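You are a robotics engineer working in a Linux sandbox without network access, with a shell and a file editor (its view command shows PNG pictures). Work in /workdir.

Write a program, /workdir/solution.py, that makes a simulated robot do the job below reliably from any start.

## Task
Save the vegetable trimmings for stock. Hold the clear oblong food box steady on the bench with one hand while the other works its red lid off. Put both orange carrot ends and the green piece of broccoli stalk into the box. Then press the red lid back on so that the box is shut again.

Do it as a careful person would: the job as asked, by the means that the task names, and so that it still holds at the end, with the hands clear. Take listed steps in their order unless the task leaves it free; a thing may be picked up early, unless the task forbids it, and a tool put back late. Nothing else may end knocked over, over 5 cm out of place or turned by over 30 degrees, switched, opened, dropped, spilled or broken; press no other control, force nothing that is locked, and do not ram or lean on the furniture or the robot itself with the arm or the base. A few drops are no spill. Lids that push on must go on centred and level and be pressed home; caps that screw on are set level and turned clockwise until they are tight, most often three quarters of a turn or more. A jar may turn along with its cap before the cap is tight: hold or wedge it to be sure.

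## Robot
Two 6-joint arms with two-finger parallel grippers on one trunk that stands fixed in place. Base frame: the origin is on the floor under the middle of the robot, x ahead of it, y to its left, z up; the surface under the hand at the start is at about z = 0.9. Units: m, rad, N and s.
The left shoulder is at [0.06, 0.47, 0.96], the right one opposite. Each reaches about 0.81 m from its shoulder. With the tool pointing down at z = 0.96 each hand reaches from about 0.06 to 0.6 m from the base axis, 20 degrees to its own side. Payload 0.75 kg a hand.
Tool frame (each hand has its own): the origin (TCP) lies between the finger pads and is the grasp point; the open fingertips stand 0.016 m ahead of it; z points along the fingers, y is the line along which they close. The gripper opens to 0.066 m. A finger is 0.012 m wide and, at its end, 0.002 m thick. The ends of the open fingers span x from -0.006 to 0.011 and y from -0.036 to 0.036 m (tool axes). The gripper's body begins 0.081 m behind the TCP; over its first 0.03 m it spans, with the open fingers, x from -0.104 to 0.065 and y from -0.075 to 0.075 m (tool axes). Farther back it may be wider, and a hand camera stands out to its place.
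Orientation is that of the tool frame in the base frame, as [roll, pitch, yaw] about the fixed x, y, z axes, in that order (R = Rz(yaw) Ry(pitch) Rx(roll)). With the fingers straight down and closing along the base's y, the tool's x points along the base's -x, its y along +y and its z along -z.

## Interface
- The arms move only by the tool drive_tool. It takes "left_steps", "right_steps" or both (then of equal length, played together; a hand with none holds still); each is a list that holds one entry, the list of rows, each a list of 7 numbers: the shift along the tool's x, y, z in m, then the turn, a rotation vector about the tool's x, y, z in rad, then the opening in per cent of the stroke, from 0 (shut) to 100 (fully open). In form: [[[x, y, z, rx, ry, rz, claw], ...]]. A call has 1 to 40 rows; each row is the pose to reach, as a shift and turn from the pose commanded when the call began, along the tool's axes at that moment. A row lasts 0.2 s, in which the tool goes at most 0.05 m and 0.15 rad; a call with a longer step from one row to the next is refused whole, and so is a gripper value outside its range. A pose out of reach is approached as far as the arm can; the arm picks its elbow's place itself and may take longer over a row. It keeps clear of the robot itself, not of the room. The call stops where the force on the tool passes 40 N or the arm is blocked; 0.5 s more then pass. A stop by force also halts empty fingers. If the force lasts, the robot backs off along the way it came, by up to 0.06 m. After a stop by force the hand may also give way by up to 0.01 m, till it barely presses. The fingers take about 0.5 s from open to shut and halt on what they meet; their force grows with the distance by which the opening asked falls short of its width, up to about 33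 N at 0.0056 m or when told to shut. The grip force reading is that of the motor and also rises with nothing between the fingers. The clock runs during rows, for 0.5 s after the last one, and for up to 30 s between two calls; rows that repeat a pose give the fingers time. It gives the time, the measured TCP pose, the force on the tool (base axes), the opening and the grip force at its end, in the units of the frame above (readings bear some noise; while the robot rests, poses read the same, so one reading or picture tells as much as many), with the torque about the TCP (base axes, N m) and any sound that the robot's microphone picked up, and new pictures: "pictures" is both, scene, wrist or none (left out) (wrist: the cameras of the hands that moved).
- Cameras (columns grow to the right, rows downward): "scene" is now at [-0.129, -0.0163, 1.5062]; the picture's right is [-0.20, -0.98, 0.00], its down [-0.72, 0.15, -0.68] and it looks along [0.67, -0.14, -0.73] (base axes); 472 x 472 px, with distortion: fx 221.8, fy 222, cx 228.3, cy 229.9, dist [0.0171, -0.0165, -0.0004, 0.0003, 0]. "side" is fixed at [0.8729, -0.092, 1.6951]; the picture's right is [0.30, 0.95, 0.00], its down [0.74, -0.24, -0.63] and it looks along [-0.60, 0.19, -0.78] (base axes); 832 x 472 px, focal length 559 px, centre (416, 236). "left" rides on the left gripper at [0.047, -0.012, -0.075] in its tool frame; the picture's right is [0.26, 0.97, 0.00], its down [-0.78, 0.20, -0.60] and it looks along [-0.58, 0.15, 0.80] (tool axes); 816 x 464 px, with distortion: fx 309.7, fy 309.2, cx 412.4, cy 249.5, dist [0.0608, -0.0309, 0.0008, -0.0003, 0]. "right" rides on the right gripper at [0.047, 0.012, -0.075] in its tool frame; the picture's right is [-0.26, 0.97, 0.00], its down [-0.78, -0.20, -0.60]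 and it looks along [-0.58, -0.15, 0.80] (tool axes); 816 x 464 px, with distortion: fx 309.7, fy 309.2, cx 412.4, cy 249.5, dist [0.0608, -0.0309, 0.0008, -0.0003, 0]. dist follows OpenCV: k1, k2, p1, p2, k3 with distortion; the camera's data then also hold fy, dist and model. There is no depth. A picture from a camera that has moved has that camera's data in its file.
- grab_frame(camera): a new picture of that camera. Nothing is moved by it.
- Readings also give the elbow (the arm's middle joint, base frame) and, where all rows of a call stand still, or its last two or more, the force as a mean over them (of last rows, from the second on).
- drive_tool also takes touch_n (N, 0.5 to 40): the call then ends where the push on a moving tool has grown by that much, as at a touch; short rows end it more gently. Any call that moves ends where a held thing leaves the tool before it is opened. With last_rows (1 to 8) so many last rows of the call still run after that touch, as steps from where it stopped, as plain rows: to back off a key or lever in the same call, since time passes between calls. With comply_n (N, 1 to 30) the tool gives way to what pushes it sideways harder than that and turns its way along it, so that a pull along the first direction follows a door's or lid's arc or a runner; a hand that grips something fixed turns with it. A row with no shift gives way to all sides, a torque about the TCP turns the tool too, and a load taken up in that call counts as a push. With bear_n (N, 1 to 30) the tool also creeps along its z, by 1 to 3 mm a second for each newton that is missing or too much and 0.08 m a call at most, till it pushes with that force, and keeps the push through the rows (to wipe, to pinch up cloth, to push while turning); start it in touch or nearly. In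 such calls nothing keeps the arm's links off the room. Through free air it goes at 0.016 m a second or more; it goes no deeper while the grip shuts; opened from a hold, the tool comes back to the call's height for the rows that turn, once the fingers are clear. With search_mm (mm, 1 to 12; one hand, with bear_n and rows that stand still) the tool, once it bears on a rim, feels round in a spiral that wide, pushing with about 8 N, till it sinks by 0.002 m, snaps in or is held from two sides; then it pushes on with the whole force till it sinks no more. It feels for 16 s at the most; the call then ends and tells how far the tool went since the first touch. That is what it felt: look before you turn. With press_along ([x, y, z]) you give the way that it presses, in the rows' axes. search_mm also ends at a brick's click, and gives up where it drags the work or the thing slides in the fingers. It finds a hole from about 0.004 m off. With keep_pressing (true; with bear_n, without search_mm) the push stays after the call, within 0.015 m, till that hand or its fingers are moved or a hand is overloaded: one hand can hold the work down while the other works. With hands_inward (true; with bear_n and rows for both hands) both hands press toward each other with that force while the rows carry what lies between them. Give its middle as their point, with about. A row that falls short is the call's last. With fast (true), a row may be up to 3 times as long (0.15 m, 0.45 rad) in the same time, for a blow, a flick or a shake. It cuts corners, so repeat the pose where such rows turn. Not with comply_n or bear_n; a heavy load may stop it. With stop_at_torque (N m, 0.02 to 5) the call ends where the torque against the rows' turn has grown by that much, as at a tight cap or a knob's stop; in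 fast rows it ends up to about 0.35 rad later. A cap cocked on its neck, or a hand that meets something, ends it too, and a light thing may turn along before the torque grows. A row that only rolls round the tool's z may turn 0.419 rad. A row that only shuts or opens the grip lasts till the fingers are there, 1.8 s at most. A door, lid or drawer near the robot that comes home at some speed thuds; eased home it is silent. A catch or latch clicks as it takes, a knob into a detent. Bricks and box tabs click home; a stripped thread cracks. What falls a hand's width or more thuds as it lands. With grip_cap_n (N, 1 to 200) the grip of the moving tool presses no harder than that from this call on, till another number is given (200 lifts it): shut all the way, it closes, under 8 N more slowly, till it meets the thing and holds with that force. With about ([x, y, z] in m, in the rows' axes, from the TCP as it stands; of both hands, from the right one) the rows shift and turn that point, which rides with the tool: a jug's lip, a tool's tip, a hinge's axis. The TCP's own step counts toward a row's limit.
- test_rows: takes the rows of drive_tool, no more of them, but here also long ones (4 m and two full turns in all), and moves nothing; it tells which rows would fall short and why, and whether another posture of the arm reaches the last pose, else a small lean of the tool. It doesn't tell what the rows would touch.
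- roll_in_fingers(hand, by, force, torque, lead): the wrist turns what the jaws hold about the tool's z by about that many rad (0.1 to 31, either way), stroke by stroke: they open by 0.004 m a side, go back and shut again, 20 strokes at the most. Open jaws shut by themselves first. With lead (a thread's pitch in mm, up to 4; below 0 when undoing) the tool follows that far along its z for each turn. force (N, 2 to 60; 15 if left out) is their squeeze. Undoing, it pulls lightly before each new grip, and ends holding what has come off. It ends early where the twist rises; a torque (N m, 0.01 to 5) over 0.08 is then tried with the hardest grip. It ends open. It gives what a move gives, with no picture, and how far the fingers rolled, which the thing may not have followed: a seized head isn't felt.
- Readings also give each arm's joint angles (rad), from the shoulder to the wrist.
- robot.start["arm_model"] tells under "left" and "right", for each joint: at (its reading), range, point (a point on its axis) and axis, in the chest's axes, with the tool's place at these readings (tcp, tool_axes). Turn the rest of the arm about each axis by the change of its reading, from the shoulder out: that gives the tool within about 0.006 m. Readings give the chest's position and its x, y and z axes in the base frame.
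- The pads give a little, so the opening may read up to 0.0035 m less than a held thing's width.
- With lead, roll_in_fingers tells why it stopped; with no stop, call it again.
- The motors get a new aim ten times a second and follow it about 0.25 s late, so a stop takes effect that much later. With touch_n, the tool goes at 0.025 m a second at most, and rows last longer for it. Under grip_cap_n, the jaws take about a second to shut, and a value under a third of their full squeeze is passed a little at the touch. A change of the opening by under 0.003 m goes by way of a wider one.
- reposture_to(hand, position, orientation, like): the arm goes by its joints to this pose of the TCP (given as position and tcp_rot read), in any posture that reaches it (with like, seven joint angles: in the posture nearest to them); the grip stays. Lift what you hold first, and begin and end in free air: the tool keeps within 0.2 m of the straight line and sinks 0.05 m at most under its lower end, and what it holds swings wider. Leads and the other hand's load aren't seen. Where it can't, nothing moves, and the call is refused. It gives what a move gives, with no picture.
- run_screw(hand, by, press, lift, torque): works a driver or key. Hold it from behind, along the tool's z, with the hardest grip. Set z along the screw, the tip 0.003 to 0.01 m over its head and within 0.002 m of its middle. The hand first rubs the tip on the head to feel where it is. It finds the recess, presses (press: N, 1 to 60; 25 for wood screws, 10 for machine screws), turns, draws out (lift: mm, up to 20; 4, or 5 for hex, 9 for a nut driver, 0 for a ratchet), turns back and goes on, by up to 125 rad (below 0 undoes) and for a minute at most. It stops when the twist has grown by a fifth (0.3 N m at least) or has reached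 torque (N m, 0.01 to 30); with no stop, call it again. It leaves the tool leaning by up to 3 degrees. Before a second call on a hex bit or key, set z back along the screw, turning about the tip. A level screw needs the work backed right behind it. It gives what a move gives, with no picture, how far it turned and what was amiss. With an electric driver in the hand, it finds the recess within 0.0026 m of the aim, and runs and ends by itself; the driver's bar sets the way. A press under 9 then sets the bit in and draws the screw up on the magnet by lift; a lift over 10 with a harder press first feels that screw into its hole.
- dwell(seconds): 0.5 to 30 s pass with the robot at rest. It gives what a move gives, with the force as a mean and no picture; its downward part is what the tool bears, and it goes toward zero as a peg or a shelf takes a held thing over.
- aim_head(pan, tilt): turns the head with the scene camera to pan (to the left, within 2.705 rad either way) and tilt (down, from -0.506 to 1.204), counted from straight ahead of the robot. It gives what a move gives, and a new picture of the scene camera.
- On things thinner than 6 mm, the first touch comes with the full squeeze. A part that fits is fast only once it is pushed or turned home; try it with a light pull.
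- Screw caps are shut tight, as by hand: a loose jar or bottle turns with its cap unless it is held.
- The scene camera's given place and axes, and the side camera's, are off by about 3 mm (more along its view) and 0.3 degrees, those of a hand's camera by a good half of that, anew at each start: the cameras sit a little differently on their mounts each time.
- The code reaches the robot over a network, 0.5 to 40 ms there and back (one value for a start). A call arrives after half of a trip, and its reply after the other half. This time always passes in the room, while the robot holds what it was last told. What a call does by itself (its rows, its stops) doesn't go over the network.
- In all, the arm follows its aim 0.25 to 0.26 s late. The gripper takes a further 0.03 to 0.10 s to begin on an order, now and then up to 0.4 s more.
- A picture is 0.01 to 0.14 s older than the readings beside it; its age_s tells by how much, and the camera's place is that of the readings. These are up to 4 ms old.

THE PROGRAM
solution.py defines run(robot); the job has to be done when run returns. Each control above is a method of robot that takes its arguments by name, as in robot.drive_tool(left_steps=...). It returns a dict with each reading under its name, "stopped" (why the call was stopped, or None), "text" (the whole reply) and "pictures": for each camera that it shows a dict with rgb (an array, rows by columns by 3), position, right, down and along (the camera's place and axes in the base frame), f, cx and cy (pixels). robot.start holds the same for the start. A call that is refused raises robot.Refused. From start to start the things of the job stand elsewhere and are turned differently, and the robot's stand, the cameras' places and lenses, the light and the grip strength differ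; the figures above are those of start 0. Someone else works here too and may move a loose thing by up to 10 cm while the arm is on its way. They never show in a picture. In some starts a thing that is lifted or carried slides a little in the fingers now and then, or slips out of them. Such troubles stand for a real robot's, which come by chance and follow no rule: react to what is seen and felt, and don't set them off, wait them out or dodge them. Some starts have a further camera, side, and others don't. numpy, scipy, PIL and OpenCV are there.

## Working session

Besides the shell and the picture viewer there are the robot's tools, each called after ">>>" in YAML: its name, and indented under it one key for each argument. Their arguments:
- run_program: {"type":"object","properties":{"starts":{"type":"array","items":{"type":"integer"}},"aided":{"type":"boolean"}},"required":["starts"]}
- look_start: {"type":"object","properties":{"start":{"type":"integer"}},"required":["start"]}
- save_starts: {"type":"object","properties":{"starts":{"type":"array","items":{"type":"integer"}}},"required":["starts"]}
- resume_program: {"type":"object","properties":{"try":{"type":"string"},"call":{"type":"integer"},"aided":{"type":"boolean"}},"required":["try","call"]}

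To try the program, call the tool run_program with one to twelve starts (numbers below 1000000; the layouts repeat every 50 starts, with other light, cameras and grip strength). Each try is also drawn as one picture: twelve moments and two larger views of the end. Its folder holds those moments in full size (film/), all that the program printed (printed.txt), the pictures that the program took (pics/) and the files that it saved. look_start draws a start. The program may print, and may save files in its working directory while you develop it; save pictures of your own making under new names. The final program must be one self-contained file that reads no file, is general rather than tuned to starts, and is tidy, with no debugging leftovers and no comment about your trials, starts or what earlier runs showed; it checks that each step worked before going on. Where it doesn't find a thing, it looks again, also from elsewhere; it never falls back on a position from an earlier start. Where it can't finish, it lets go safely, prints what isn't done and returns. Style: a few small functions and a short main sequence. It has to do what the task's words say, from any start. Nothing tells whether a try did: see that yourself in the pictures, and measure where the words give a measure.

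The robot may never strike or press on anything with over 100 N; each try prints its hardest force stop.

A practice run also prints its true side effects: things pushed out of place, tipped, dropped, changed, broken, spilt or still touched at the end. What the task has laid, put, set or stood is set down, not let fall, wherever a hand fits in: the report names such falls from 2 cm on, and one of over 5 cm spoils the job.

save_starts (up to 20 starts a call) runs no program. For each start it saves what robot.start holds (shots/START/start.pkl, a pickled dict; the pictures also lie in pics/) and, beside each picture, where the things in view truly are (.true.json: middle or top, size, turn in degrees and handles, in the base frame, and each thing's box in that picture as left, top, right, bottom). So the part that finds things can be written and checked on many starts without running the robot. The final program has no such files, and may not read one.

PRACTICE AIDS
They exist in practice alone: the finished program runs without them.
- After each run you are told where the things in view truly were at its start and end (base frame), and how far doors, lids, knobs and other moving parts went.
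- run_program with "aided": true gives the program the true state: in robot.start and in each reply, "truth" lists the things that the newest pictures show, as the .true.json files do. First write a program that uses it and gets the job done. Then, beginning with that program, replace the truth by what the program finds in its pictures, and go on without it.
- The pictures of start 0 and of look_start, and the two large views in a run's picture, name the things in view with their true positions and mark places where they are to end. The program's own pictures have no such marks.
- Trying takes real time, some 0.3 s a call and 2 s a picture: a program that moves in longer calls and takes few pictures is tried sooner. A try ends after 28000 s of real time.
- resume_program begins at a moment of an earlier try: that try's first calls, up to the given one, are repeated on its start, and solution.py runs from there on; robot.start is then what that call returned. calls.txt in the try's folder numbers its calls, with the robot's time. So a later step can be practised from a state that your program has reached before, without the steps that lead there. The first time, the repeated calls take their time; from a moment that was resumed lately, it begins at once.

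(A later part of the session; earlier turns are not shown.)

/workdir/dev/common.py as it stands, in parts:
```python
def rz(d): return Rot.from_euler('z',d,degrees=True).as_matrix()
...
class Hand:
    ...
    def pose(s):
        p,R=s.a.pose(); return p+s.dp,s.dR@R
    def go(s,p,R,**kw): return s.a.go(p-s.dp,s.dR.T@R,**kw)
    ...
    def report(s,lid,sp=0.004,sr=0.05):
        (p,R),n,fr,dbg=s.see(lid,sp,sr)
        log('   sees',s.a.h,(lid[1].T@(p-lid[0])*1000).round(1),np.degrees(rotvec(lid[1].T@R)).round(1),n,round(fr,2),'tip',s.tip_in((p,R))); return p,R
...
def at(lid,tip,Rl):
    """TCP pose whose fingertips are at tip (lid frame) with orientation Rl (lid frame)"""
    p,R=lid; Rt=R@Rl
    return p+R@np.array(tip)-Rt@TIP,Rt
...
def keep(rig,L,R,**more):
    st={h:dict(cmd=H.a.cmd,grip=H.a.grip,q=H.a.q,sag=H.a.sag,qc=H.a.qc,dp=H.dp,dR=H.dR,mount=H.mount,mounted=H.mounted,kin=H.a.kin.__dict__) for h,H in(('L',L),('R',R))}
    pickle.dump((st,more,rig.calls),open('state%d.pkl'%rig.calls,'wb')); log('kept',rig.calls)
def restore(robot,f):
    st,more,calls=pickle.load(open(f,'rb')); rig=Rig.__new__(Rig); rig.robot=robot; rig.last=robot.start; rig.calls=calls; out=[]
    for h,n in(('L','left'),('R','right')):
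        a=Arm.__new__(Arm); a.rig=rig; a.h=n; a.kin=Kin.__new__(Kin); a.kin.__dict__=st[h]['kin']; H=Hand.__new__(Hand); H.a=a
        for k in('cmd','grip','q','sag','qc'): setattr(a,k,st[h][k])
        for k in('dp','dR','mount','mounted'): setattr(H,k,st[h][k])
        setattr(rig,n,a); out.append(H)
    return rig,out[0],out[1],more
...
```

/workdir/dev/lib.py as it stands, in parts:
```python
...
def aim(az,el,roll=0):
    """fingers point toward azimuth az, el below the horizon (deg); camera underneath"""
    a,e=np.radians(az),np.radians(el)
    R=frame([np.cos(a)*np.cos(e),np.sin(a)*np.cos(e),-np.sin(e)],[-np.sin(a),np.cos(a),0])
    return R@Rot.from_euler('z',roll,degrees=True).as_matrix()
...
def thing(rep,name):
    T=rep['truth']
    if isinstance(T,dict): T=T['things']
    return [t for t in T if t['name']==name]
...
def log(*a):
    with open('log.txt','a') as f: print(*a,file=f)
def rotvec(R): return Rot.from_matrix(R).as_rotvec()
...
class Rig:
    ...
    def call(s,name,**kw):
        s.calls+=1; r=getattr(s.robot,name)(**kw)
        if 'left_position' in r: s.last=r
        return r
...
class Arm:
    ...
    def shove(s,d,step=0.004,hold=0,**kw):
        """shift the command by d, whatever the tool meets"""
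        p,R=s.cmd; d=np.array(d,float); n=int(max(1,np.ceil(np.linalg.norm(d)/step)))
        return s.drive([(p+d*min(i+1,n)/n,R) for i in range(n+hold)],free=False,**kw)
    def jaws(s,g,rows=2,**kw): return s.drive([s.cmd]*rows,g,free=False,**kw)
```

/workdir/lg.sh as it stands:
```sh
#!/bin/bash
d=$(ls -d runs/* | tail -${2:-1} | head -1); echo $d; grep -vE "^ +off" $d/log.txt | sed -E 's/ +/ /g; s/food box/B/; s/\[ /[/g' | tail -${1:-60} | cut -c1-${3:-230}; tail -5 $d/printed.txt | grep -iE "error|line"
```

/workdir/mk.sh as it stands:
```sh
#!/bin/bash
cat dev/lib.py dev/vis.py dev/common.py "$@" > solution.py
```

```bash
cd /workdir; ./lg.sh 64 1 250 | sed -E 's/ gf=[0-9.]+//; s/ t=[0-9.]+//'
```

```text
runs/016_start0
[32] lift right p=[0.324 -0.1153 0.9856] cmd-p=[-1.4 2.9 -1.5] F=[-8.5, -9.7, -4.7] w=0.0108 
[33] lift right p=[0.323 -0.1155 0.986 ] cmd-p=[-0.4 3.1 1.1] F=[-9.2, -11.1, -7.8] w=0.0108 
[34] lift right p=[0.3225 -0.1159 0.9865] cmd-p=[0.1 3.5 3.6] F=[-9.1, -10.6, -9.0] w=0.0108 
[35] lift right p=[0.3231 -0.1147 0.9907] cmd-p=[-0.5 2.3 2.4] F=[-6.6, -8.3, -6.7] w=0.0108 ['heard: pop'] 
 sees right [-0.2 -2.7 5.2] [0.2 -1.2 0.5] 65 0.83 tip [-37.6 -43.1 -0.3]
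[37] up right p=[0.3213 -0.1156 1.0172] cmd-p=[0.2 1. 14. ] F=[2.0, 0.9, -9.1] w=0.0108 B [0.364, -0.148, 0.93] y-94.0 t0 | lid [0.362, -0.148, 0.992] y-94.0 t2
[38] L open left p=[0.3544 -0.0742 0.9187] cmd-p=[0.7 -1.1 7. ] F=[-1.7, 1.9, 1.9] w=0.0658 B [0.363, -0.148, 0.93] y-94.0 t0 | lid [0.362, -0.147, 0.993] y-94.0 t2
[39] L back left p=[0.3394 -0.0383 0.9457] cmd-p=[-0.8 1. 20.7] F=[6.4, -13.5, -7.0] w=0.066 
[40] L back left p=[0.3292 -0.0174 1.0306] cmd-p=[1.8 -1.5 21.9] F=[1.1, -2.3, -7.4] w=0.066 B [0.363, -0.148, 0.93] y-94.0 t0 | lid [0.362, -0.147, 0.994] y-93.0 t2
kept 40
TRIAL [0, 0]
[41] up right p=[0.3213 -0.1139 1.02 ] cmd-p=[-0.8 -0.7 9.5] F=[11.1, 12.1, 3.1] w=0.0108 B [0.363, -0.148, 0.93] y-94.0 t0 | lid [0.362, -0.145, 0.994] y-93.0 t1
[42] over right p=[0.3233 -0.1164 1.0143] cmd-p=[-0.5 -2. 7.8] F=[10.4, 11.3, 2.9] w=0.0108 B [0.363, -0.148, 0.93] y-94.0 t0 | lid [0.364, -0.148, 0.989] y-94.0 t1
[43] over right p=[0.3226 -0.1158 1.0092] cmd-p=[-1.4 -0.2 -5.6] F=[1.0, 0.5, 6.4] w=0.0108 B [0.363, -0.148, 0.93] y-94.0 t0 | lid [0.363, -0.147, 0.984] y-93.0 t1
[44] down right p=[0.3222 -0.1167 1.0029] cmd-p=[0.7 -0.7 -5.8] F=[0.5, 0.7, 6.2] w=0.0108 B [0.363, -0.148, 0.93] y-94.0 t0 | lid [0.363, -0.148, 0.978] y-93.0 t1
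[45] down right p=[0.323 -0.1179 0.9971] cmd-p=[-0.3 0.5 -6. ] F=[-0.3, 1.1, 6.2] w=0.0108 B [0.363, -0.149, 0.93] y-93.0 t0 | lid [0.364, -0.149, 0.972] y-93.0 t1
[46] down right p=[0.323 -0.1176 0.9951] cmd-p=[-2. 1.4 -8. ] F=[-3.8, -3.7, 5.2] w=0.0108 B [0.363, -0.148, 0.931] y-94.0 t0 | lid [0.364, -0.149, 0.969] y-93.0 t0
[47] down right p=[0.3237 -0.1169 0.9945] cmd-p=[-2.4 0.3 -11.6] F=[0.4, -2.3, 12.1] w=0.0108 B [0.364, -0.147, 0.93] y-93.0 t0 | lid [0.364, -0.148, 0.969] y-93.0 t0
[48] push right p=[0.3232 -0.1158 0.9869] cmd-p=[-1.9 -0.8 -8. ] F=[1.5, -0.2, 7.9] w=0.0108 B [0.364, -0.147, 0.931] y-93.0 t0 | lid [0.364, -0.147, 0.961] y-93.0 t1
TRIAL [0.003, 0]
[49] up right p=[0.3212 -0.1167 1.0156] cmd-p=[-0.1 0.6 14.2] F=[-0.1, 0.8, -8.8] w=0.0108 B [0.362, -0.148, 0.93] y-92.0 t0 | lid [0.362, -0.148, 0.99] y-92.0 t1
[50] over right p=[0.3261 -0.118 1.0148] cmd-p=[0.2 0.7 -5. ] F=[-0.6, -0.5, 5.2] w=0.0108 B [0.362, -0.148, 0.93] y-92.0 t0 | lid [0.367, -0.15, 0.99] y-93.0 t1
[51] over right p=[0.3232 -0.115 1.0097] cmd-p=[-0.9 1.3 -5.8] F=[1.8, 0.8, 6.2] w=0.0108 B [0.362, -0.148, 0.93] y-92.0 t0 | lid [0.364, -0.146, 0.984] y-93.0 t1
[52] down right p=[0.3222 -0.1143 1.0035] cmd-p=[0. 0.5 -6.6] F=[1.6, 0.6, 6.1] w=0.0108 B [0.362, -0.148, 0.93] y-92.0 t0 | lid [0.363, -0.145, 0.978] y-93.0 t1
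[53] down right p=[0.3234 -0.1138 0.9979] cmd-p=[0.5 -1.4 -7. ] F=[0.7, 1.0, 7.6] w=0.0108 B [0.362, -0.148, 0.931] y-92.0 t0 | lid [0.364, -0.145, 0.974] y-93.0 t3
[54] down right p=[0.3235 -0.1133 0.9961] cmd-p=[0.4 -2. -9.2] F=[2.5, 3.3, 11.2] w=0.0108 B [0.362, -0.148, 0.93] y-92.0 t0 | lid [0.364, -0.144, 0.973] y-93.0 t4
[55] down right p=[0.3243 -0.1122 0.996 ] cmd-p=[0.1 -3.8 -13.4] F=[5.4, 5.6, 16.3] w=0.0108 B [0.362, -0.148, 0.93] y-92.0 t0 | lid [0.365, -0.143, 0.973] y-93.0 t4
[56] push right p=[0.3246 -0.1118 0.9958] cmd-p=[-0.2 -4.2 -17.2] F=[4.4, 6.5, 20.2] w=0.0108 B [0.362, -0.148, 0.93] y-92.0 t0 | lid [0.365, -0.143, 0.973] y-93.0 t4
TRIAL [-0.003, 0]
[57] up right p=[0.3241 -0.1117 1.0111] cmd-p=[1.1 1.9 5. ] F=[-5.5, -5.0, -6.1] w=0.0108 B [0.362, -0.148, 0.93] y-92.0 t0 | lid [0.365, -0.143, 0.988] y-92.0 t7
[58] over right p=[0.3202 -0.1161 1.0188] cmd-p=[-3.2 -1.3 8.8] F=[12.9, 11.5, 3.4] w=0.0108 B [0.362, -0.148, 0.93] y-92.0 t0 | lid [0.361, -0.147, 0.996] y-93.0 t6
[59] over right p=[0.3186 -0.1173 1.0106] cmd-p=[-2.7 0.5 -6.4] F=[2.4, 0.5, 6.0] w=0.0108 B [0.362, -0.148, 0.93] y-92.0 t0 | lid [0.36, -0.149, 0.988] y-93.0 t6
[60] down right p=[0.3178 -0.1171 1.0055] cmd-p=[-0.6 -0.8 -9.1] F=[0.4, 0.5, 7.9] w=0.0108 B [0.362, -0.147, 0.933] y-92.0 t2 | lid [0.359, -0.148, 0.981] y-93.0 t1
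[61] down right p=[0.318 -0.1172 1.0001] cmd-p=[-0.9 -0.8 -9.7] F=[1.0, 0.3, 9.9] w=0.0108 B [0.362, -0.144, 0.931] y-92.0 t0 | lid [0.359, -0.148, 0.973] y-93.0 t5
[62] down right p=[0.3171 -0.1175 0.9964] cmd-p=[0.2 -0.7 -10. ] F=[1.1, 2.0, 10.3] w=0.0108 B [0.362, -0.144, 0.93] y-93.0 t0 | lid [0.358, -0.148, 0.971] y-93.0 t9
[63] down right p=[0.318 -0.1167 0.9955] cmd-p=[-0.1 -2.2 -13.3] F=[-0.8, 1.2, 13.6] w=0.0108 B [0.363, -0.143, 0.93] y-93.0 t0 | lid [0.359, -0.148, 0.97] y-93.0 t10
[64] push right p=[0.3189 -0.1158 0.9951] cmd-p=[-1. -3.1 -16.9] F=[1.3, 2.4, 19.8] w=0.0108 B [0.364, -0.143, 0.93] y-93.0 t0 | lid [0.36, -0.146, 0.97] y-93.0 t10
TRIAL [0, 0.003]
[65] up right p=[0.3171 -0.1176 1.0149] cmd-p=[-1.1 1.9 14.1] F=[2.1, 0.5, -8.4] w=0.0108 B [0.364, -0.143, 0.93] y-93.0 t0 | lid [0.358, -0.148, 0.989] y-93.0 t8
[66] over right p=[0.323 -0.109 1.015] cmd-p=[1.2 3.4 -1.4] F=[-9.3, -11.2, -4.5] w=0.0108 B [0.364, -0.143, 0.93] y-93.0 t0 | lid [0.364, -0.14, 0.989] y-93.0 t7
[67] over right p=[0.3233 -0.109 1.0107] cmd-p=[-1. 1.5 -7.3] F=[3.2, 0.2, 7.1] w=0.0108 B [0.364, -0.143, 0.931] y-93.0 t0 | lid [0.364, -0.14, 0.985] y-93.0 t5
[68] down right p=[0.3228 -0.109 1.0021] cmd-p=[0.6 0.6 -6.5] F=[1.2, 1.4, 6.5] w=0.0108 B [0.364, -0.143, 0.93] y-93.0 t0 | lid [0.364, -0.14, 0.977] y-92.0 t2
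[69] down right p=[0.3229 -0.1085 0.9963] cmd-p=[0.4 -0. -6.7] F=[0.7, 2.5, 8.2] w=0.0108 B [0.364, -0.143, 0.93] y-93.0 t0 | lid [0.364, -0.139, 0.973] y-92.0 t4
[70] down right p=[0.3232 -0.1084 0.9918] cmd-p=[0.5 -0.7 -6.5] F=[0.4, -1.6, 5.5] w=0.0108 B [0.364, -0.143, 0.931] y-93.0 t0 | lid [0.364, -0.14, 0.969] y-92.0 t7
[71] down right p=[0.3249 -0.1071 0.9899] cmd-p=[-1.6 -1.7 -6.6] F=[4.8, 4.1, 10.7] w=0.0108 B [0.365, -0.142, 0.93] y-94.0 t0 | lid [0.365, -0.139, 0.969] y-93.0 t7
[72] push right p=[0.3248 -0.1065 0.989 ] cmd-p=[-1.5 -2.3 -9.7] F=[7.8, 7.2, 13.1] w=0.0108 B [0.365, -0.142, 0.93] y-94.0 t0 | lid [0.365, -0.138, 0.969] y-93.0 t8
TRIAL [0.006, 0]
[73] up right p=[0.3241 -0.106 1.0147] cmd-p=[-0.8 0.9 14. ] F=[1.3, 1.0, -8.9] w=0.0108 B [0.364, -0.142, 0.93] y-93.0 t0 | lid [0.365, -0.138, 0.995] y-93.0 t8
[74] over right p=[0.3287 -0.1088 1.0136] cmd-p=[0.1 -2.1 9.7] F=[10.2, 12.3, 2.6] w=0.0108 B [0.364, -0.142, 0.93] y-93.0 t0 | lid [0.369, -0.141, 0.994] y-93.0 t8
[75] over right p=[0.3301 -0.1098 1.0108] cmd-p=[0.9 -1. -6. ] F=[-1.7, -0.5, 4.0] w=0.0108 B [0.364, -0.142, 0.93] y-93.0 t0 | lid [0.371, -0.142, 0.991] y-93.0 t8
[76] down right p=[0.3311 -0.1103 1.0051] cmd-p=[-0.2 -0.6 -8.4] F=[1.2, 0.8, 8.2] w=0.0108 B [0.364, -0.141, 0.933] y-94.0 t2 | lid [0.372, -0.142, 0.981] y-93.0 t2
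[77] down right p=[0.3303 -0.1105 0.9982] cmd-p=[-0.8 0.3 -7.7] F=[2.7, 1.7, 7.2] w=0.0108 B [0.364, -0.139, 0.93] y-93.0 t0 | lid [0.371, -0.141, 0.972] y-92.0 t2
[78] down right p=[0.3306 -0.1095 0.995 ] cmd-p=[-1. -0.8 -8.6] F=[3.9, 1.3, 12.1] w=0.0108 B [0.364, -0.139, 0.93] y-93.0 t0 | lid [0.371, -0.14, 0.969] y-92.0 t0
[79] down right p=[0.3309 -0.1091 0.9947] cmd-p=[-1.5 -1.3 -12.4] F=[6.4, 6.4, 16.5] w=0.0108 B [0.365, -0.139, 0.93] y-93.0 t0 | lid [0.372, -0.14, 0.969] y-92.0 t0
[80] push right p=[0.3311 -0.1088 0.9945] cmd-p=[-1.7 -1.6 -16.2] F=[5.2, 5.0, 19.2] w=0.0108 B [0.365, -0.138, 0.93] y-93.0 t0 | lid [0.372, -0.139, 0.969] y-92.0 t0
TRIAL [0, -0.006]
[81] up right p=[0.3303 -0.1096 1.0154] cmd-p=[-0.6 1. 14.5] F=[2.1, -0.2, -8.7] w=0.0108 B [0.364, -0.139, 0.93] y-92.0 t0 | lid [0.371, -0.141, 0.989] y-93.0 t2
[82] over right p=[0.3242 -0.1129 1.0144] cmd-p=[-2.8 -0.2 9.3] F=[13.0, 10.8, 3.0] w=0.0108 B [0.364, -0.139, 0.93] y-92.0 t0 | lid [0.365, -0.144, 0.989] y-93.0 t1
[83] over right p=[0.323 -0.1142 1.0094] cmd-p=[-2.5 0.2 8.5] F=[12.2, 11.9, 3.4] w=0.0108 B [0.364, -0.139, 0.93] y-92.0 t0 | lid [0.364, -0.145, 0.984] y-93.0 t1
[84] down right p=[0.3218 -0.1142 1.0047] cmd-p=[-0.4 1.1 -5.3] F=[3.2, 3.3, 7.1] w=0.0108 B [0.364, -0.139, 0.931] y-92.0 t0 | lid [0.363, -0.145, 0.979] y-92.0 t0
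[85] down right p=[0.3223 -0.1132 1.0015] cmd-p=[-0.4 -0.3 -8.1] F=[0.2, 1.2, 8.5] w=0.0108 B [0.364, -0.138, 0.932] y-93.0 t1 | lid [0.363, -0.144, 0.974] y-93.0 t4
[86] down right p=[0.3222 -0.114 0.9985] cmd-p=[-0.6 0.4 -9.4] F=[0.8, -0.4, 9.5] w=0.0108 B [0.363, -0.138, 0.931] y-94.0 t1 | lid [0.363, -0.144, 0.969] y-93.0 t7
[87] down right p=[0.3231 -0.113 0.997 ] cmd-p=[-1.5 -0.6 -11.9] F=[4.1, 3.4, 14.4] w=0.0108 B [0.365, -0.136, 0.93] y-93.0 t0 | lid [0.364, -0.143, 0.969] y-93.0 t8
[88] push right p=[0.3236 -0.112 0.9964] cmd-p=[-2. -1.6 -15.3] F=[5.2, 3.7, 19.6] w=0.0108 B [0.365, -0.136, 0.93] y-94.0 t0 | lid [0.364, -0.142, 0.97] y-93.0 t8
```

```bash
cd /workdir
cat > dev/e12.py <<'E'
CORNER=np.array([-0.083,-0.047,-0.017])
def lid_at(box,d,pitch,roll):
    S=Rot.from_euler('xy',[roll,-pitch],degrees=True).as_matrix(); p,R=box
    return p+R@(CORNER+[0,0,0.010]+np.array(d)/1000-S@CORNER),R@S
def carry(H,held,lid,**kw):
    R=lid[1]@held[1].T; return H.go(lid[0]-R@held[0],R,**kw)
def rel(rig):
    b,l=thing(rig.last,'food box')[0],thing(rig.last,'lid')[0]
    log('        lid-box',(rz(90)@(np.array(l['centre'])-b['centre'])*1000-[0,0,29]).round(0),l['yaw']-b['yaw'],'tilt',l['tilt'],b['tilt'])
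def run(robot):
    rig,L,R,m=restore(robot,'/workdir/runs/016_start0/state40.pkl')
    guess=(m['lid'][0]+R.pose()[0]-m['p0'],m['lid'][1])
    for ex,ey,ez,ew in((0,0,0,0),(3,3,0,2),(-3,-3,0,2),(3,-3,2,-2),(-3,3,-2,-2)):
        log('TRIAL',ex,ey,ez,ew)
        now=R.report(guess,0.004,0.1); p,Rt=R.pose(); held=Rt.T@(now[0]-p),Rt.T@now[1]
        rig.call('drive_tool',right_steps=[[[0,0,0,0,0,0,0]]],pictures='scene')
        b,l=thing(rig.last,'food box')[0],thing(rig.last,'lid')[0]
        box=now[0]+np.array(b['centre'])-l['centre']+[0,0,0.029]+rz(-90)@[ex,ey,ez]/1000, rz(np.degrees(np.arctan2(now[1][1,0],now[1][0,0]))+b['yaw']-l['yaw']+ew)
        carry(R,held,lid_at(box,[-6,-6,16],6,6),tries=1,step=0.008,tag='over')
        for d,p,r in(([-6,-6,-4],6,6),([3,-6,-4],6,6),([5,-6,-4],0,6),([5,3,-4],0,6),([5,5,-6],0,0),([5,5,-9],0,0)):
            carry(R,held,lid_at(box,d,p,r),tries=1,step=0.003,tag='%s %s %s'%(d,p,r),pictures='scene',free=False); rel(rig)
        guess=lid_at(box,[5,5,20],0,0); carry(R,held,guess,tries=1,step=0.004,tag='up')
E
./mk.sh dev/e12.py
```

```text
(no output)
```

>>> resume_program:
  try: "016_start0"
  call: 40
  aided: true

```text
start 0: the program ran to its end; ended at 105 s after 50 calls; force stops 0; side effects: food box/cap is still touched; picture: runs/017_start0/film.png
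truly, at the start (base frame, m): food box middle [0.36, -0.142, 0.93], turned -90.0 degrees; carrot end middle [0.446, -0.118, 0.908], turned -151.0 degrees; broccoli stalk middle [0.321, 0.084, 0.909], turned -32.0 degrees; carrot end middle [0.54, -0.091, 0.908], turned 0.0 degrees; lid middle [0.36, -0.142, 0.959], turned -90.0 degrees; worn scouring pad middle [0.6, 0.5, 0.905]; sponge middle [0.585, 0.298, 0.916]; coffee mug middle [0.58, -0.431, 0.947], turned 110.0 degrees
truly, at the end (base frame, m): food box middle [0.389, -0.176, 0.93], turned -95.0 degrees; carrot end middle [0.446, -0.118, 0.908], turned -151.0 degrees; broccoli stalk middle [0.321, 0.084, 0.909], turned -32.0 degrees; carrot end middle [0.54, -0.091, 0.908], turned 0.0 degrees; lid middle [0.388, -0.175, 0.986], turned -95.0 degrees; dirty plate middle [0.675, 0.078, 0.912], turned -90.0 degrees; coffee mug middle [0.58, -0.431, 0.947], turned 110.0 degrees; sponge middle [0.585, 0.298, 0.916]; dial middle [0.77, -0.142, 0.948], turned to 0.0 degrees (shut 0.0, open 355.0); kitchen timer middle [0.77, -0.142, 0.917], turned -90.0 degrees; plastic tumbler middle [0.765, -0.262, 0.946], turned -90.0 degrees
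truly, parts that move: top drawer slides from 0 (shut) to 420 (open) mm: 0 at the start, 0 to 0 on the way, 0 at the end; dial turns from 0 (shut) to 355 (open) degrees: 0 at the start, 0 to 0 on the way, 0 at the end; left cupboard door turns from 0 (shut) to 95 (open) degrees: 0 at the start, 0 to 0 on the way, 0 at the end
```

```bash
cd /workdir; d=$(ls -d runs/* | tail -1); sed -E 's/ +/ /g; s/ gf=[0-9.]+//; s/ t=[0-9.]+//; s/ p=\[[^]]*\]//; s/food box.*//; s/ w=.*//' $d/log.txt | awk '/^ off/||/lid-box/{printf "%s",$0; next}{printf "\n%s",$0}' | cut -c1-230; tail -5 $d/printed.txt
```

```text
TRIAL 0 0 0 0
 sees right [-0.1 -2.8 5. ] [-0.1 -1.8 0.6] 67 0.86 tip [-37.7 -43.1 -0.2]
[43] over right cmd-p=[ 0.3 1.5 -2.2] F=[-8.4, -11.1, -5.1] off [0.8 1.4 2.7] [0.4 0. 0.2]
[44] [-6, -6, -4] 6 6 right cmd-p=[ 0.1 0.9 -5. ] F=[2.4, 1.8, 6.7] off [-0.9 -0.9 -0.7] [-0.1 -0.3 0.2] lid-box [-9. -6. 21.] 0.0 tilt 11 0
[45] [3, -6, -4] 6 6 right cmd-p=[-0.3 -2.6 8.9] F=[10.3, 14.0, 1.6] off [-0.7 0.3 -1.2] [-0.4 -0.2 0.4] lid-box [-3. -6. 20.] 0.0 tilt 11 0
[46] [5, -6, -4] 0 6 right cmd-p=[-0.7 -0.6 7.8] F=[9.6, 12.4, 1.2] off [ 0.4 -1.1 0.1] [-0.1 -0.3 0.1] lid-box [-0. -7. 12.] 0.0 tilt 7 0
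[47] [5, 3, -4] 0 6 right cmd-p=[ 2. 1.8 -0.8] F=[-10.3, -9.7, -4.3] off [-0.6 -1.3 -1.2] [-0.3 -0.3 0.1] lid-box [-0. -1. 11.] 0.0 tilt 7 0
[48] [5, 5, -6] 0 0 right cmd-p=[ 1.5 1.3 -1.7] F=[-10.0, -9.6, -3.1] off [-0.1 -0.9 -0.5] [-0. -0.5 0.3] lid-box [-1. 0. 5.] 0.0 tilt 3 0
[49] [5, 5, -9] 0 0 right cmd-p=[ 1.6 1.1 -2.5] F=[-11.0, -10.0, -2.2] off [ 0.3 -0.4 2.5] [-0.1 -0.4 0.2] lid-box [-1. 0. 4.] 0.0 tilt 3 0
[50] up right cmd-p=[-0.4 -0.1 13.7] F=[0.7, 1.5, -8.5] off [ 1.9 -1.8 -2.6] [-0.2 -0.4 0.1]
TRIAL 3 3 0 2
 sees right [ 1.7 2.5 -1.8] [-0.7 -0.1 0.3] 66 0.85 tip [-37.9 -43.3 -1.4]
[53] over right cmd-p=[1.3 2.1 1.2] F=[-7.9, -9.7, -6.0] off [-1.3 -0.2 -1. ] [-0.1 0.3 -0.3]
[54] [-6, -6, -4] 6 6 right cmd-p=[ 0.3 -1. -5.9] F=[1.0, 2.4, 6.2] off [-0.7 2.4 3.6] [ 0.3 -0.2 -0.1] lid-box [-8. -4. 24.] 2.0 tilt 11 0
[55] [3, -6, -4] 6 6 right cmd-p=[-1. -2.7 9.6] F=[10.5, 14.2, 1.3] off [1.6 1.9 1.5] [ 0.1 -0. -0.1] lid-box [-2. -1. 21.] 1.0 tilt 11 0
[56] [5, -6, -4] 0 6 right cmd-p=[-0.8 -1.6 7.9] F=[10.0, 12.6, 0.7] off [1.5 0.8 3.1] [ 0. -0.1 0. ] lid-box [-0. -2. 14.] 0.0 tilt 8 0
[57] [5, 3, -4] 0 6 right cmd-p=[ 2.5 1.5 -1.9] F=[-9.8, -9.0, -3.8] off [2.4 1.5 4.3] [ 0.7 -0.8 -0.5] lid-box [-0. -1. 15.] 0.0 tilt 8 0
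[58] [5, 5, -6] 0 0 right cmd-p=[ 1.9 1.4 -2.3] F=[-12.1, -8.2, -3.9] off [ 0.7 -0.1 3.6] [ 0.3 -0.2 0.1] lid-box [-0. -1. 7.] 0.0 tilt 3 0
[59] [5, 5, -9] 0 0 right cmd-p=[-1.2 -0.3 -6.7] F=[0.1, -0.3, 4.8] off [1.2 1.2 4.4] [ 0.3 -0.2 0. ] lid-box [0. 0. 4.] 0.0 tilt 3 0
[60] up right cmd-p=[-0.6 0.8 13.5] F=[0.1, 0.5, -9.1] off [0.4 0. 1. ] [-0. -0.1 0.1]
TRIAL -3 -3 0 2
 sees right [0. 0.5 0.9] [0.1 0.2 0.3] 68 0.87 tip [-38.1 -43.2 -1.5]
[63] over right cmd-p=[-0.1 2.2 -1.7] F=[-9.0, -11.9, -5.6] off [0.7 0. 1.9] [0.3 0. 0.1]
[64] [-6, -6, -4] 6 6 right cmd-p=[-1.7 0.7 -6.9] F=[1.7, 0.5, 6.0] off [0.4 0. 1.7] [-0.1 -0.3 0. ] lid-box [-12. -8. 22.] 2.0 tilt 11 0
[65] [3, -6, -4] 6 6 right cmd-p=[-1.1 -1.4 9. ] F=[10.0, 12.4, 2.1] off [ 0.3 0.6 -0.7] [-0.1 -0.2 0.1] lid-box [-3. -9. 19.] 2.0 tilt 11 0
[66] [5, -6, -4] 0 6 right cmd-p=[-1.4 -1.6 7.4] F=[9.9, 11.9, 1.9] off [0.6 0.7 0.7] [-0.3 -0.3 -0.1] lid-box [ -0. -10. 11.] 2.0 tilt 8 0
[67] [5, 3, -4] 0 6 right cmd-p=[ 2.1 0.7 -1.5] F=[-10.5, -8.2, -1.7] off [-1.1 0.6 0. ] [-0. -0.3 -0.1] lid-box [-1. -3. 10.] 2.0 tilt 8 0
[68] [5, 5, -6] 0 0 right cmd-p=[ 2.2 0.5 -4.9] F=[-12.0, -7.4, -0.9] off [-1.1 0.7 3.2] [ 0.5 -0.5 -0. ] lid-box [-0. -2. 7.] 2.0 tilt 5 0
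[69] [5, 5, -9] 0 0 right cmd-p=[ 0.4 -1.1 -9.4] F=[-5.1, -2.7, 5.4] off [-0.4 0.7 4.1] [ 0.5 -0.5 -0. ] lid-box [-0. -2. 6.] 2.0 tilt 7 0
[70] up right cmd-p=[-0.4 0.2 13.4] F=[0.5, 1.7, -8.7] off [ 0.8 -0.8 -2. ] [-0.4 -0.1 -0.1]
TRIAL 3 -3 2 -2
 sees right [ 1.4 0.7 -1.1] [ 3.4 3.7 -0.6] 65 0.83 tip [-38. -43.6 -2.3]
[73] over right cmd-p=[-0.8 2.8 -1.7] F=[-8.8, -10.7, -5.7] off [-0.2 0. 1.7] [ 0.7 -0.1 -0.2]
[74] [-6, -6, -4] 6 6 right cmd-p=[-0.9 0.5 -6.6] F=[1.4, 0.8, 5.8] off [-1. 0.9 1.4] [-0.3 -0.3 0.2] lid-box [ -6. -10. 25.] -2.0 tilt 12 0
[75] [3, -6, -4] 6 6 right cmd-p=[-0.7 -2.6 9.6] F=[12.3, 13.9, 2.1] off [-0.9 2.5 -1.3] [-0.4 -0. 0.3] lid-box [ -3. -10. 22.] -1.0 tilt 12 0
[76] [5, -6, -4] 0 6 right cmd-p=[-0.1 -0.9 8.1] F=[8.4, 10.0, -1.1] off [-1.4 0.9 0.1] [-0.3 0. -0.1] lid-box [ -1. -11. 14.] -1.0 tilt 8 0
[77] [5, 3, -4] 0 6 right cmd-p=[ 1.8 0.9 -2. ] F=[-10.6, -9.2, -3.8] off [-1.5 1.2 0.5] [-0.5 0. 0.1] lid-box [-1. -2. 14.] -1.0 tilt 9 0
[78] [5, 5, -6] 0 0 right cmd-p=[ 2.3 1.2 -1.8] F=[-10.8, -9.4, -4.0] off [-2. 0.8 0.1] [-0.6 0.1 0.3] lid-box [-0. -1. 6.] -1.0 tilt 4 0
[79] [5, 5, -9] 0 0 right cmd-p=[ 0.7 -0.7 -5.5] F=[0.9, 2.6, 6.3] off [-1.7 1.3 1.6] [-0.4 0.1 0.4] lid-box [-1. 0. 5.] 0.0 tilt 4 0
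[80] up right cmd-p=[ 1.2 -0.2 13.1] F=[0.8, 1.9, -7.3] off [-1.7 0.2 -1.7] [-0.6 0.4 0.4]
TRIAL -3 3 -2 -2
 sees right [-0.2 -1.5 -1.7] [-0.1 -0.2 0.5] 68 0.86 tip [-38.1 -43.6 -2.3]
[83] over right cmd-p=[-0.4 2.6 -0.7] F=[-9.0, -11.6, -5.3] off [1.1 0.1 0.5] [ 0.3 -0.1 -0.1]
[84] [-6, -6, -4] 6 6 right cmd-p=[-0.5 0.4 -7.1] F=[1.6, 0.9, 6.1] off [-1. 0.9 2.9] [ 0. -0.2 -0. ] lid-box [-14. -4. 21.] -2.0 tilt 12 0
[85] [3, -6, -4] 6 6 right cmd-p=[-0. -2.1 9.7] F=[11.4, 13.2, 2.1] off [-1.1 1.9 -0.3] [-0.2 -0.1 -0.1] lid-box [-5. -5. 18.] -2.0 tilt 12 0
[86] [5, -6, -4] 0 6 right cmd-p=[-0.7 -1.9 7.8] F=[10.5, 12.6, 2.2] off [-0.4 1.7 1.6] [-0.4 -0.4 -0. ] lid-box [-3. -4. 11.] -3.0 tilt 10 0
[87] [5, 3, -4] 0 6 right cmd-p=[ 3. 0.9 -1.9] F=[-10.7, -9.3, -5.2] off [-2.3 0.9 1.4] [-0.4 0.1 0.1] lid-box [-2. -1. 12.] 0.0 tilt 9 0
[88] [5, 5, -6] 0 0 right cmd-p=[ 2.8 -0.3 -5.2] F=[-12.3, -8.9, 0.6] off [-2. 2. 4.6] [ 0.5 -0.3 0.1] lid-box [-2. 0. 5.] 0.0 tilt 5 0
[89] [5, 5, -9] 0 0 right cmd-p=[ 0.8 -2.5 -11.3] F=[0.9, 1.8, 14.1] off [-1. 2.7 7.2] [ 0.8 -0.5 0.1] lid-box [-2. 0. 6.] 0.0 tilt 5 0
[90] up right cmd-p=[ 0.8 -1.1 13.4] F=[-0.2, 0.9, -7.3] off [-0.7 1. -0.7] [-0.3 0.1 -0.3]
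```

```bash
cd /workdir
cat > lg2.sh <<'E'
#!/bin/bash
d=$(ls -d runs/* | tail -1); sed -E 's/ +/ /g; s/ gf=[0-9.]+//; s/ t=[0-9.]+//; s/ p=\[[^]]*\]//; s/food box.*//; s/ w=[0-9.]*//' $d/log.txt | awk '/^ off/||/lid-box/{printf "%s",$0; next}{printf "\n%s",$0}' | cut -c1-230; echo; tail -5 $d/printed.txt
E
chmod +x lg2.sh
cat > dev/e12.py <<'E'
CORNER=np.array([-0.083,-0.047,-0.017])
def lid_at(box,d,pitch,roll):
    S=Rot.from_euler('xy',[roll,-pitch],degrees=True).as_matrix(); p,R=box
    return p+R@(CORNER+[0,0,0.010]+np.array(d)/1000-S@CORNER),R@S
def carry(H,held,lid,**kw):
    R=lid[1]@held[1].T; return H.go(lid[0]-R@held[0],R,**kw)
def rel(rig):
    b,l=thing(rig.last,'food box')[0],thing(rig.last,'lid')[0]
    log('        lid-box',(rz(90)@(np.array(l['centre'])-b['centre'])*1000-[0,0,29]).round(0),l['yaw']-b['yaw'],'tilt',l['tilt'],b['tilt'],b['centre'])
def yaw(R): return np.degrees(np.arctan2(R[1,0],R[0,0]))
def run(robot):
    rig,L,R,m=restore(robot,'/workdir/runs/016_start0/state40.pkl')
    log(np.degrees(rotvec(rz(90)@m['lid'][1])))
    guess=(m['lid'][0]+R.pose()[0]-m['p0'],m['lid'][1])
    T=((-3,-3,0,2),(-3,3,-2,-2),(3,3,2,2),(3,-3,-2,-2))
    for ex,ey,ez,ew in T:
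        log('TRIAL',ex,ey,ez,ew)
        now=R.report(guess,0.004,0.1); p,Rt=R.pose(); held=Rt.T@(now[0]-p),Rt.T@now[1]
        rig.call('drive_tool',right_steps=[[[0,0,0,0,0,0,0]]],pictures='scene')
        b,l=thing(rig.last,'food box')[0],thing(rig.last,'lid')[0]
        box=now[0]+np.array(b['centre'])-l['centre']+[0,0,0.029]+rz(-90)@[ex,ey,ez]/1000, rz(yaw(now[1])-yaw(m['lid'][1])+b['yaw']-l['yaw']+ew)@m['lid'][1]
        carry(R,held,lid_at(box,[-7,-7,16],7,7),tries=1,step=0.008,tag='over')
        for d,p,r in(([-7,-7,-5],7,7),([6,-7,-5],7,7),([8,-7,-5],0,7),([8,7,-5],0,7),([8,9,-7],0,0),([8,9,-10],0,0)):
            carry(R,held,lid_at(box,d,p,r),tries=1,step=0.003,tag='%s %s %s'%(d,p,r),pictures='scene',free=False); rel(rig)
        if (ex,ey,ez,ew)==T[-1]: break
        guess=lid_at(box,[8,9,20],0,0); carry(R,held,guess,tries=1,step=0.004,tag='up')
    R.a.jaws(40,3,pictures='scene',tag='let go'); rel(rig); lid=lid_at(box,[8,9,-10],0,0)
    p,Rt=R.pose(); R.go(p+[0,0,0.04],Rt,tries=1,tag='up',pictures='both'); rel(rig); lid=R.report(lid,0.005,0.02)
    R.go(*at(lid,[0,0,0.02],aim(180,90,180)),grip=0,tries=1,tag='over',pictures='both')
    R.go(*at(lid,[0,0,0.0],aim(180,90,180)),tries=1,step=0.004,tag='on',pictures='scene'); keep(rig,L,R,lid=lid)
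    for i in range(10):
        ok=R.a.shove([0,0,-0.003],tag='press',pictures='scene'); rel(rig); log(rig.last['text'] if 'heard' in rig.last['text'] else '')
        if not ok: break
    R.go(*at(lid,[0,0,0.05],aim(180,90,180)),tries=1,tag='up',pictures='both'); rel(rig)
E
./mk.sh dev/e12.py
```

```text
(no output)
```

>>> resume_program:
  try: "016_start0"
  call: 40
  aided: true

```text
start 0: the program ran to its end; ended at 110 s after 55 calls; force stops 0; side effects: none; picture: runs/018_start0/film.png
truly, at the start (base frame, m): food box middle [0.36, -0.142, 0.93], turned -90.0 degrees; carrot end middle [0.446, -0.118, 0.908], turned -151.0 degrees; broccoli stalk middle [0.321, 0.084, 0.909], turned -32.0 degrees; carrot end middle [0.54, -0.091, 0.908], turned 0.0 degrees; lid middle [0.36, -0.142, 0.959], turned -90.0 degrees; worn scouring pad middle [0.6, 0.5, 0.905]; sponge middle [0.585, 0.298, 0.916]; coffee mug middle [0.58, -0.431, 0.947], turned 110.0 degrees
truly, at the end (base frame, m): food box middle [0.393, -0.179, 0.93], turned -100.0 degrees; carrot end middle [0.447, -0.117, 0.908], turned -151.0 degrees; broccoli stalk middle [0.321, 0.084, 0.909], turned -32.0 degrees; carrot end middle [0.54, -0.091, 0.908], turned 0.0 degrees; lid middle [0.394, -0.179, 0.961], turned -100.0 degrees; coffee mug middle [0.58, -0.431, 0.947], turned 110.0 degrees; dirty plate middle [0.675, 0.078, 0.912], turned -90.0 degrees; dial middle [0.77, -0.142, 0.948], turned to 0.0 degrees (shut 0.0, open 355.0); plastic tumbler middle [0.765, -0.262, 0.946], turned -90.0 degrees; kitchen timer middle [0.77, -0.142, 0.917], turned -90.0 degrees; saucepan middle [0.697, -0.377, 0.949], turned 115.0 degrees; sponge middle [0.585, 0.298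, 0.916]; saucepan lid middle [0.732, -0.452, 1.015], turned 115.0 degrees
truly, parts that move: top drawer slides from 0 (shut) to 420 (open) mm: 0 at the start, 0 to 0 on the way, 0 at the end; dial turns from 0 (shut) to 355 (open) degrees: 0 at the start, 0 to 0 on the way, 0 at the end
```

```bash
cd /workdir; ./lg2.sh
```

```text
[-0.6613 2.4821 -3.2057]
TRIAL -3 -3 0 2
 sees right [-0.1 -2.8 5. ] [-0.1 -1.8 0.6] 67 0.86 tip [-37.6 -43. -0.1]
[43] over right cmd-p=[ 1.1 1.9 -0. ] F=[-7.6, -12.4, -2.2]  off [0.7 1.8 0.9] [ 0.3 -0.1 0.3]
[44] [-7, -7, -5] 7 7 right cmd-p=[-0.7 1. -5.3] F=[2.1, 1.0, 6.4]  off [-0.6 -0.8 0.2] [ 0.1 -0.2 -0. ] lid-box [-12. -10. 23.] 2.0 tilt 10 0 [0.363, -0.148, 0.93]
[45] [6, -7, -5] 7 7 right cmd-p=[ 0.5 -2.6 9. ] F=[10.2, 13.4, 1.2]  off [-0.7 0.7 -0.8] [-0. -0.2 0.1] lid-box [ -2. -11. 22.] 1.0 tilt 10 0 [0.363, -0.149, 0.93]
[46] [8, -7, -5] 0 7 right cmd-p=[-1.2 -1.1 7.6] F=[9.5, 12.9, 0.6]  off [ 1.1 -0.8 0.5] [-0.2 -0.1 -0.3] lid-box [ -0. -12. 12.] 1.0 tilt 6 0 [0.364, -0.153, 0.93]
[47] [8, 7, -5] 0 7 right cmd-p=[ 2.2 1.3 -2.3] F=[-10.7, -8.7, -3.6]  off [-0.6 -1. 0.8] [-0.2 0.2 -0.1] lid-box [-0. -3. 12.] 3.0 tilt 6 0 [0.368, -0.153, 0.93]
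[48] [8, 9, -7] 0 0 right cmd-p=[ 2. -0.4 -7.4] F=[-11.8, -7.4, 1.9]  off [-0.4 0.7 5.8] [ 0.8 -0.7 0. ] lid-box [-0. -3. 10.] 3.0 tilt 2 0 [0.371, -0.152, 0.93]
[49] [8, 9, -10] 0 0 right cmd-p=[ 0.2 -2.9 -12.3] F=[-4.5, -2.5, 8.7]  off [0.9 0.9 6.8] [ 1. -0.9 -0.1] lid-box [ 1. -4. 9.] 3.0 tilt 4 0 [0.373, -0.151, 0.93]
[50] up right cmd-p=[ 0.2 0.6 15.6] F=[0.8, 1.2, -9.5]  off [ 0.6 -2.2 -4. ] [-0.4 0.3 0. ]
TRIAL -3 3 -2 -2
 sees right [ 2.7 1.1 -3.4] [0.1 2.1 0.1] 64 0.83 tip [-37.9 -43.5 -2.1]
[53] over right cmd-p=[0.3 2.3 1.5] F=[-9.3, -12.4, -6.1]  off [-0.8 1. 0.8] [ 0.4 -0.1 -0.2]
[54] [-7, -7, -5] 7 7 right cmd-p=[-0.5 -0.2 -5.7] F=[1.7, 0.5, 6.3]  off [-0.8 2. 3.7] [ 0.1 -0.2 -0.1] lid-box [-14. -9. 41.] 1.0 tilt 11 0 [0.376, -0.154, 0.93]
[55] [6, -7, -5] 7 7 right cmd-p=[-1.8 -2.5 10.3] F=[10.9, 13.5, 3.0]  off [1.3 1.7 1.4] [-0. -0.1 -0.1] lid-box [-1. -8. 38.] 1.0 tilt 11 0 [0.376, -0.154, 0.93]
[56] [8, -7, -5] 0 7 right cmd-p=[-1.4 -2.2 8.5] F=[10.0, 12.0, 2.5]  off [0.9 1.6 3.1] [-0.2 -0.4 0. ] lid-box [ 3. -10. 29.] 2.0 tilt 8 0 [0.376, -0.154, 0.93]
[57] [8, 7, -5] 0 7 right cmd-p=[ 2.1 1.5 -1.4] F=[-10.1, -9.4, -4.5]  off [-0.5 0.3 3.1] [-0.3 -0. 0. ] lid-box [ 6. 2. 28.] 2.0 tilt 8 0 [0.376, -0.154, 0.93]
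[58] [8, 9, -7] 0 0 right cmd-p=[ 2. 1.3 -1.5] F=[-11.0, -9.5, -3.8]  off [-0.4 0.3 3.1] [ 0.1 -0.3 0.3] lid-box [ 7. 6. 20.] 2.0 tilt 1 0 [0.376, -0.154, 0.93]
[59] [8, 9, -10] 0 0 right cmd-p=[ 0.7 -0.9 -7.9] F=[1.8, 1.1, 7.4]  off [0.4 0.9 5.9] [ 0.3 -0.2 0.2] lid-box [ 6. 7. 18.] 2.0 tilt 1 0 [0.376, -0.154, 0.931]
[60] up right cmd-p=[ 0.5 -0.4 13.5] F=[-0.7, 1.1, -8.8]  off [-0.1 -0.4 1.6] [-0.1 0. 0.1]
TRIAL 3 3 2 2
 sees right [0.2 0. 0.8] [-0.2 0.4 0.3] 66 0.85 tip [-38. -43.4 -1.8]
[63] over right cmd-p=[ 0. 2. -2.1] F=[-9.3, -11.8, -5.8]  off [0.3 0.8 2. ] [ 0.2 -0.2 0.1]
[64] [-7, -7, -5] 7 7 right cmd-p=[-1.9 0.3 -6.2] F=[-0.1, 1.8, 6.6]  off [0.1 0.8 0.6] [ 0.2 -0.2 -0. ] lid-box [-8. -3. 25.] 2.0 tilt 11 0 [0.376, -0.154, 0.93]
[65] [6, -7, -5] 7 7 right cmd-p=[ 0.2 -1.5 10.3] F=[10.4, 13.9, 2.5]  off [-1. 0.3 -2.2] [ 0.1 -0.1 -0. ] lid-box [-3. -5. 21.] 1.0 tilt 11 0 [0.376, -0.162, 0.93]
[66] [8, -7, -5] 0 7 right cmd-p=[-1.1 -1.3 9.3] F=[11.8, 12.2, 2.4]  off [ 0.4 0.1 -1.3] [-0.2 0.1 -0.2] lid-box [-0. -5. 11.] 0.0 tilt 8 0 [0.376, -0.164, 0.93]
[67] [8, 7, -5] 0 7 right cmd-p=[ 3. 0.8 -0.4] F=[-11.6, -8.6, -4.6]  off [-1.8 0.1 -1.5] [-0.1 0.3 -0.2] lid-box [-0. -1. 11.] 0.0 tilt 8 0 [0.383, -0.165, 0.93]
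[68] [8, 9, -7] 0 0 right cmd-p=[ 3. 1.8 -1.1] F=[-11.1, -8.7, -4.4]  off [-1.8 -0.9 -0.9] [ 0.1 -0.1 -0.3] lid-box [0. 0. 3.] 0.0 tilt 1 0 [0.385, -0.167, 0.93]
[69] [8, 9, -10] 0 0 right cmd-p=[ 1.5 1. -3.9] F=[-10.1, -7.1, -0.7]  off [-1.9 -1.1 1.5] [0.1 0.3 0. ] lid-box [0. 0. 2.] 0.0 tilt 0 0 [0.385, -0.167, 0.93]
[70] up right cmd-p=[-1.2 -0.5 14.4] F=[0.8, 0.9, -8.9]  off [ 1.6 -0.5 -3. ] [-0.4 0.3 -0.2]
TRIAL 3 -3 -2 -2
 sees right [ 0.7 1.7 -2.9] [-0.8 -0.4 -0. ] 65 0.83 tip [-38.1 -43.5 -2.2]
[73] over right cmd-p=[-1. 1.1 13.5] F=[1.1, 0.7, -8.4]  off [-1.9 -0.3 0.9] [0.4 0.2 0. ]
[74] [-7, -7, -5] 7 7 right cmd-p=[-0.4 -0.2 -6.2] F=[1.0, 1.2, 6.7]  off [-0.4 1.5 2.5] [-0.1 -0.5 0.1] lid-box [-9. -9. 24.] -2.0 tilt 11 0 [0.384, -0.168, 0.93]
[75] [6, -7, -5] 7 7 right cmd-p=[-1.1 -1.5 9.2] F=[10.8, 12.5, 2.4]  off [0.7 1.2 0.6] [-0. -0.4 0.1] lid-box [-3. -9. 21.] -1.0 tilt 11 0 [0.383, -0.175, 0.93]
[76] [8, -7, -5] 0 7 right cmd-p=[ 0.5 -0.7 7.6] F=[10.3, 12.2, 0.4]  off [-0.9 0.4 2.1] [-0.1 -0.2 -0.1] lid-box [ -1. -11. 12.] -1.0 tilt 9 0 [0.382, -0.178, 0.93]
[77] [8, 7, -5] 0 7 right cmd-p=[ 2.4 1.3 -1.4] F=[-11.0, -7.8, -4.3]  off [-1. 0.5 1.4] [-0.3 -0.3 -0.2] lid-box [-0. -1. 11.] 0.0 tilt 9 0 [0.386, -0.179, 0.93]
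[78] [8, 9, -7] 0 0 right cmd-p=[ 2.9 1.1 -2.4] F=[-11.0, -8.1, -3.1]  off [-1.5 0.5 2.2] [ 0.1 -0.2 0.1] lid-box [0. 0. 3.] 0.0 tilt 1 0 [0.387, -0.179, 0.93]
[79] [8, 9, -10] 0 0 right cmd-p=[ 0.8 -1. -8.5] F=[-7.2, -2.8, 3.5]  off [-0.6 1.2 4.8] [ 0.4 -0.4 0.1] lid-box [0. 0. 2.] 0.0 tilt 1 0 [0.388, -0.179, 0.93]
[80] let go right cmd-p=[ 0.8 -1.1 -8.2] F=[-2.3, -1.2, 6.5]  lid-box [0. 1. 1.] 0.0 tilt 0 0 [0.392, -0.18, 0.93]
[81] up right cmd-p=[ 0.9 0.8 14. ] F=[0.6, 0.8, -7.4] ['heard: snap']  off [ 0.4 -2.3 -1. ] [-0. -0.1 -0.3] lid-box [0. 1. 2.] 0.0 tilt 0 0 [0.392, -0.18, 0.93]
 sees right [-2.6 3.2 3.5] [-0.3 -0.3 -0.9] 76 0.68 tip [-35.5 -47.9 37.8]
[83] over right cmd-p=[1.2 1.3 0.4] F=[-12.4, -10.0, -5.0]  off [ 2.3 -0.4 -0.1] [ 0.1 -0.1 -0.1]
[84] on right cmd-p=[-1. 1.2 -6.3] F=[2.8, 2.5, 5.7]  off [-0.4 0.9 3.3] [-0.2 -0.3 0.1]
kept 84
[85] press right cmd-p=[-0.9 0.8 -6.4] F=[1.8, 0.4, 5.9]  lid-box [0. 1. 2.] 0.0 tilt 0 0 [0.392, -0.18, 0.93]

[86] press right cmd-p=[-0.8 0.2 -5.7] F=[2.3, 1.7, 6.3]  lid-box [0. 1. 2.] 0.0 tilt 0 0 [0.392, -0.18, 0.93]

[87] press right cmd-p=[-1.1 0. -7.8] F=[5.1, 2.4, 12.1]  lid-box [0. 0. 2.] 0.0 tilt 0 0 [0.393, -0.18, 0.93]

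[88] press right cmd-p=[ -1.4 -0.2 -10.6] F=[6.8, 4.8, 17.9]  lid-box [ 1. -0. 2.] 0.0 tilt 0 0 [0.393, -0.179, 0.93]

[89] press right cmd-p=[ -1.4 -0.2 -13.6] F=[6.7, 6.3, 21.0]  lid-box [ 1. -0. 2.] 0.0 tilt 0 0 [0.393, -0.179, 0.93]

[90] press right cmd-p=[ -1.6 -0.3 -16.5] F=[3.1, 1.9, 21.4]  lid-box [0. 0. 1.] 0.0 tilt 0 0 [0.393, -0.179, 0.93]

[91] press right cmd-p=[ -1.9 -0.5 -19.6] F=[5.0, 3.4, 25.1]  lid-box [0. 1. 1.] 0.0 tilt 0 0 [0.393, -0.179, 0.93]

[92] press right cmd-p=[ -2.8 -1.1 -22.4] F=[4.2, 3.9, 28.6]  lid-box [0. 1. 1.] 0.0 tilt 0 0 [0.394, -0.178, 0.93]

[93] press right cmd-p=[ -3. -1.2 -25.3] F=[4.2, 3.5, 32.5]  lid-box [0. 1. 1.] 0.0 tilt 0 0 [0.394, -0.178, 0.93]

[94] press right cmd-p=[ -3.2 -1.3 -28.2] F=[6.8, 5.1, 35.6]  lid-box [0. 0. 1.] 0.0 tilt 0 0 [0.395, -0.178, 0.93]

[95] up right cmd-p=[3.3 1.1 1.5] F=[-12.8, -8.9, -6.4]  off [-1.8 -0.1 -4.4] [-0.1 -0. -0.1] lid-box [0. 1. 2.] 0.0 tilt 0 0 [0.393, -0.179, 0.93]
```

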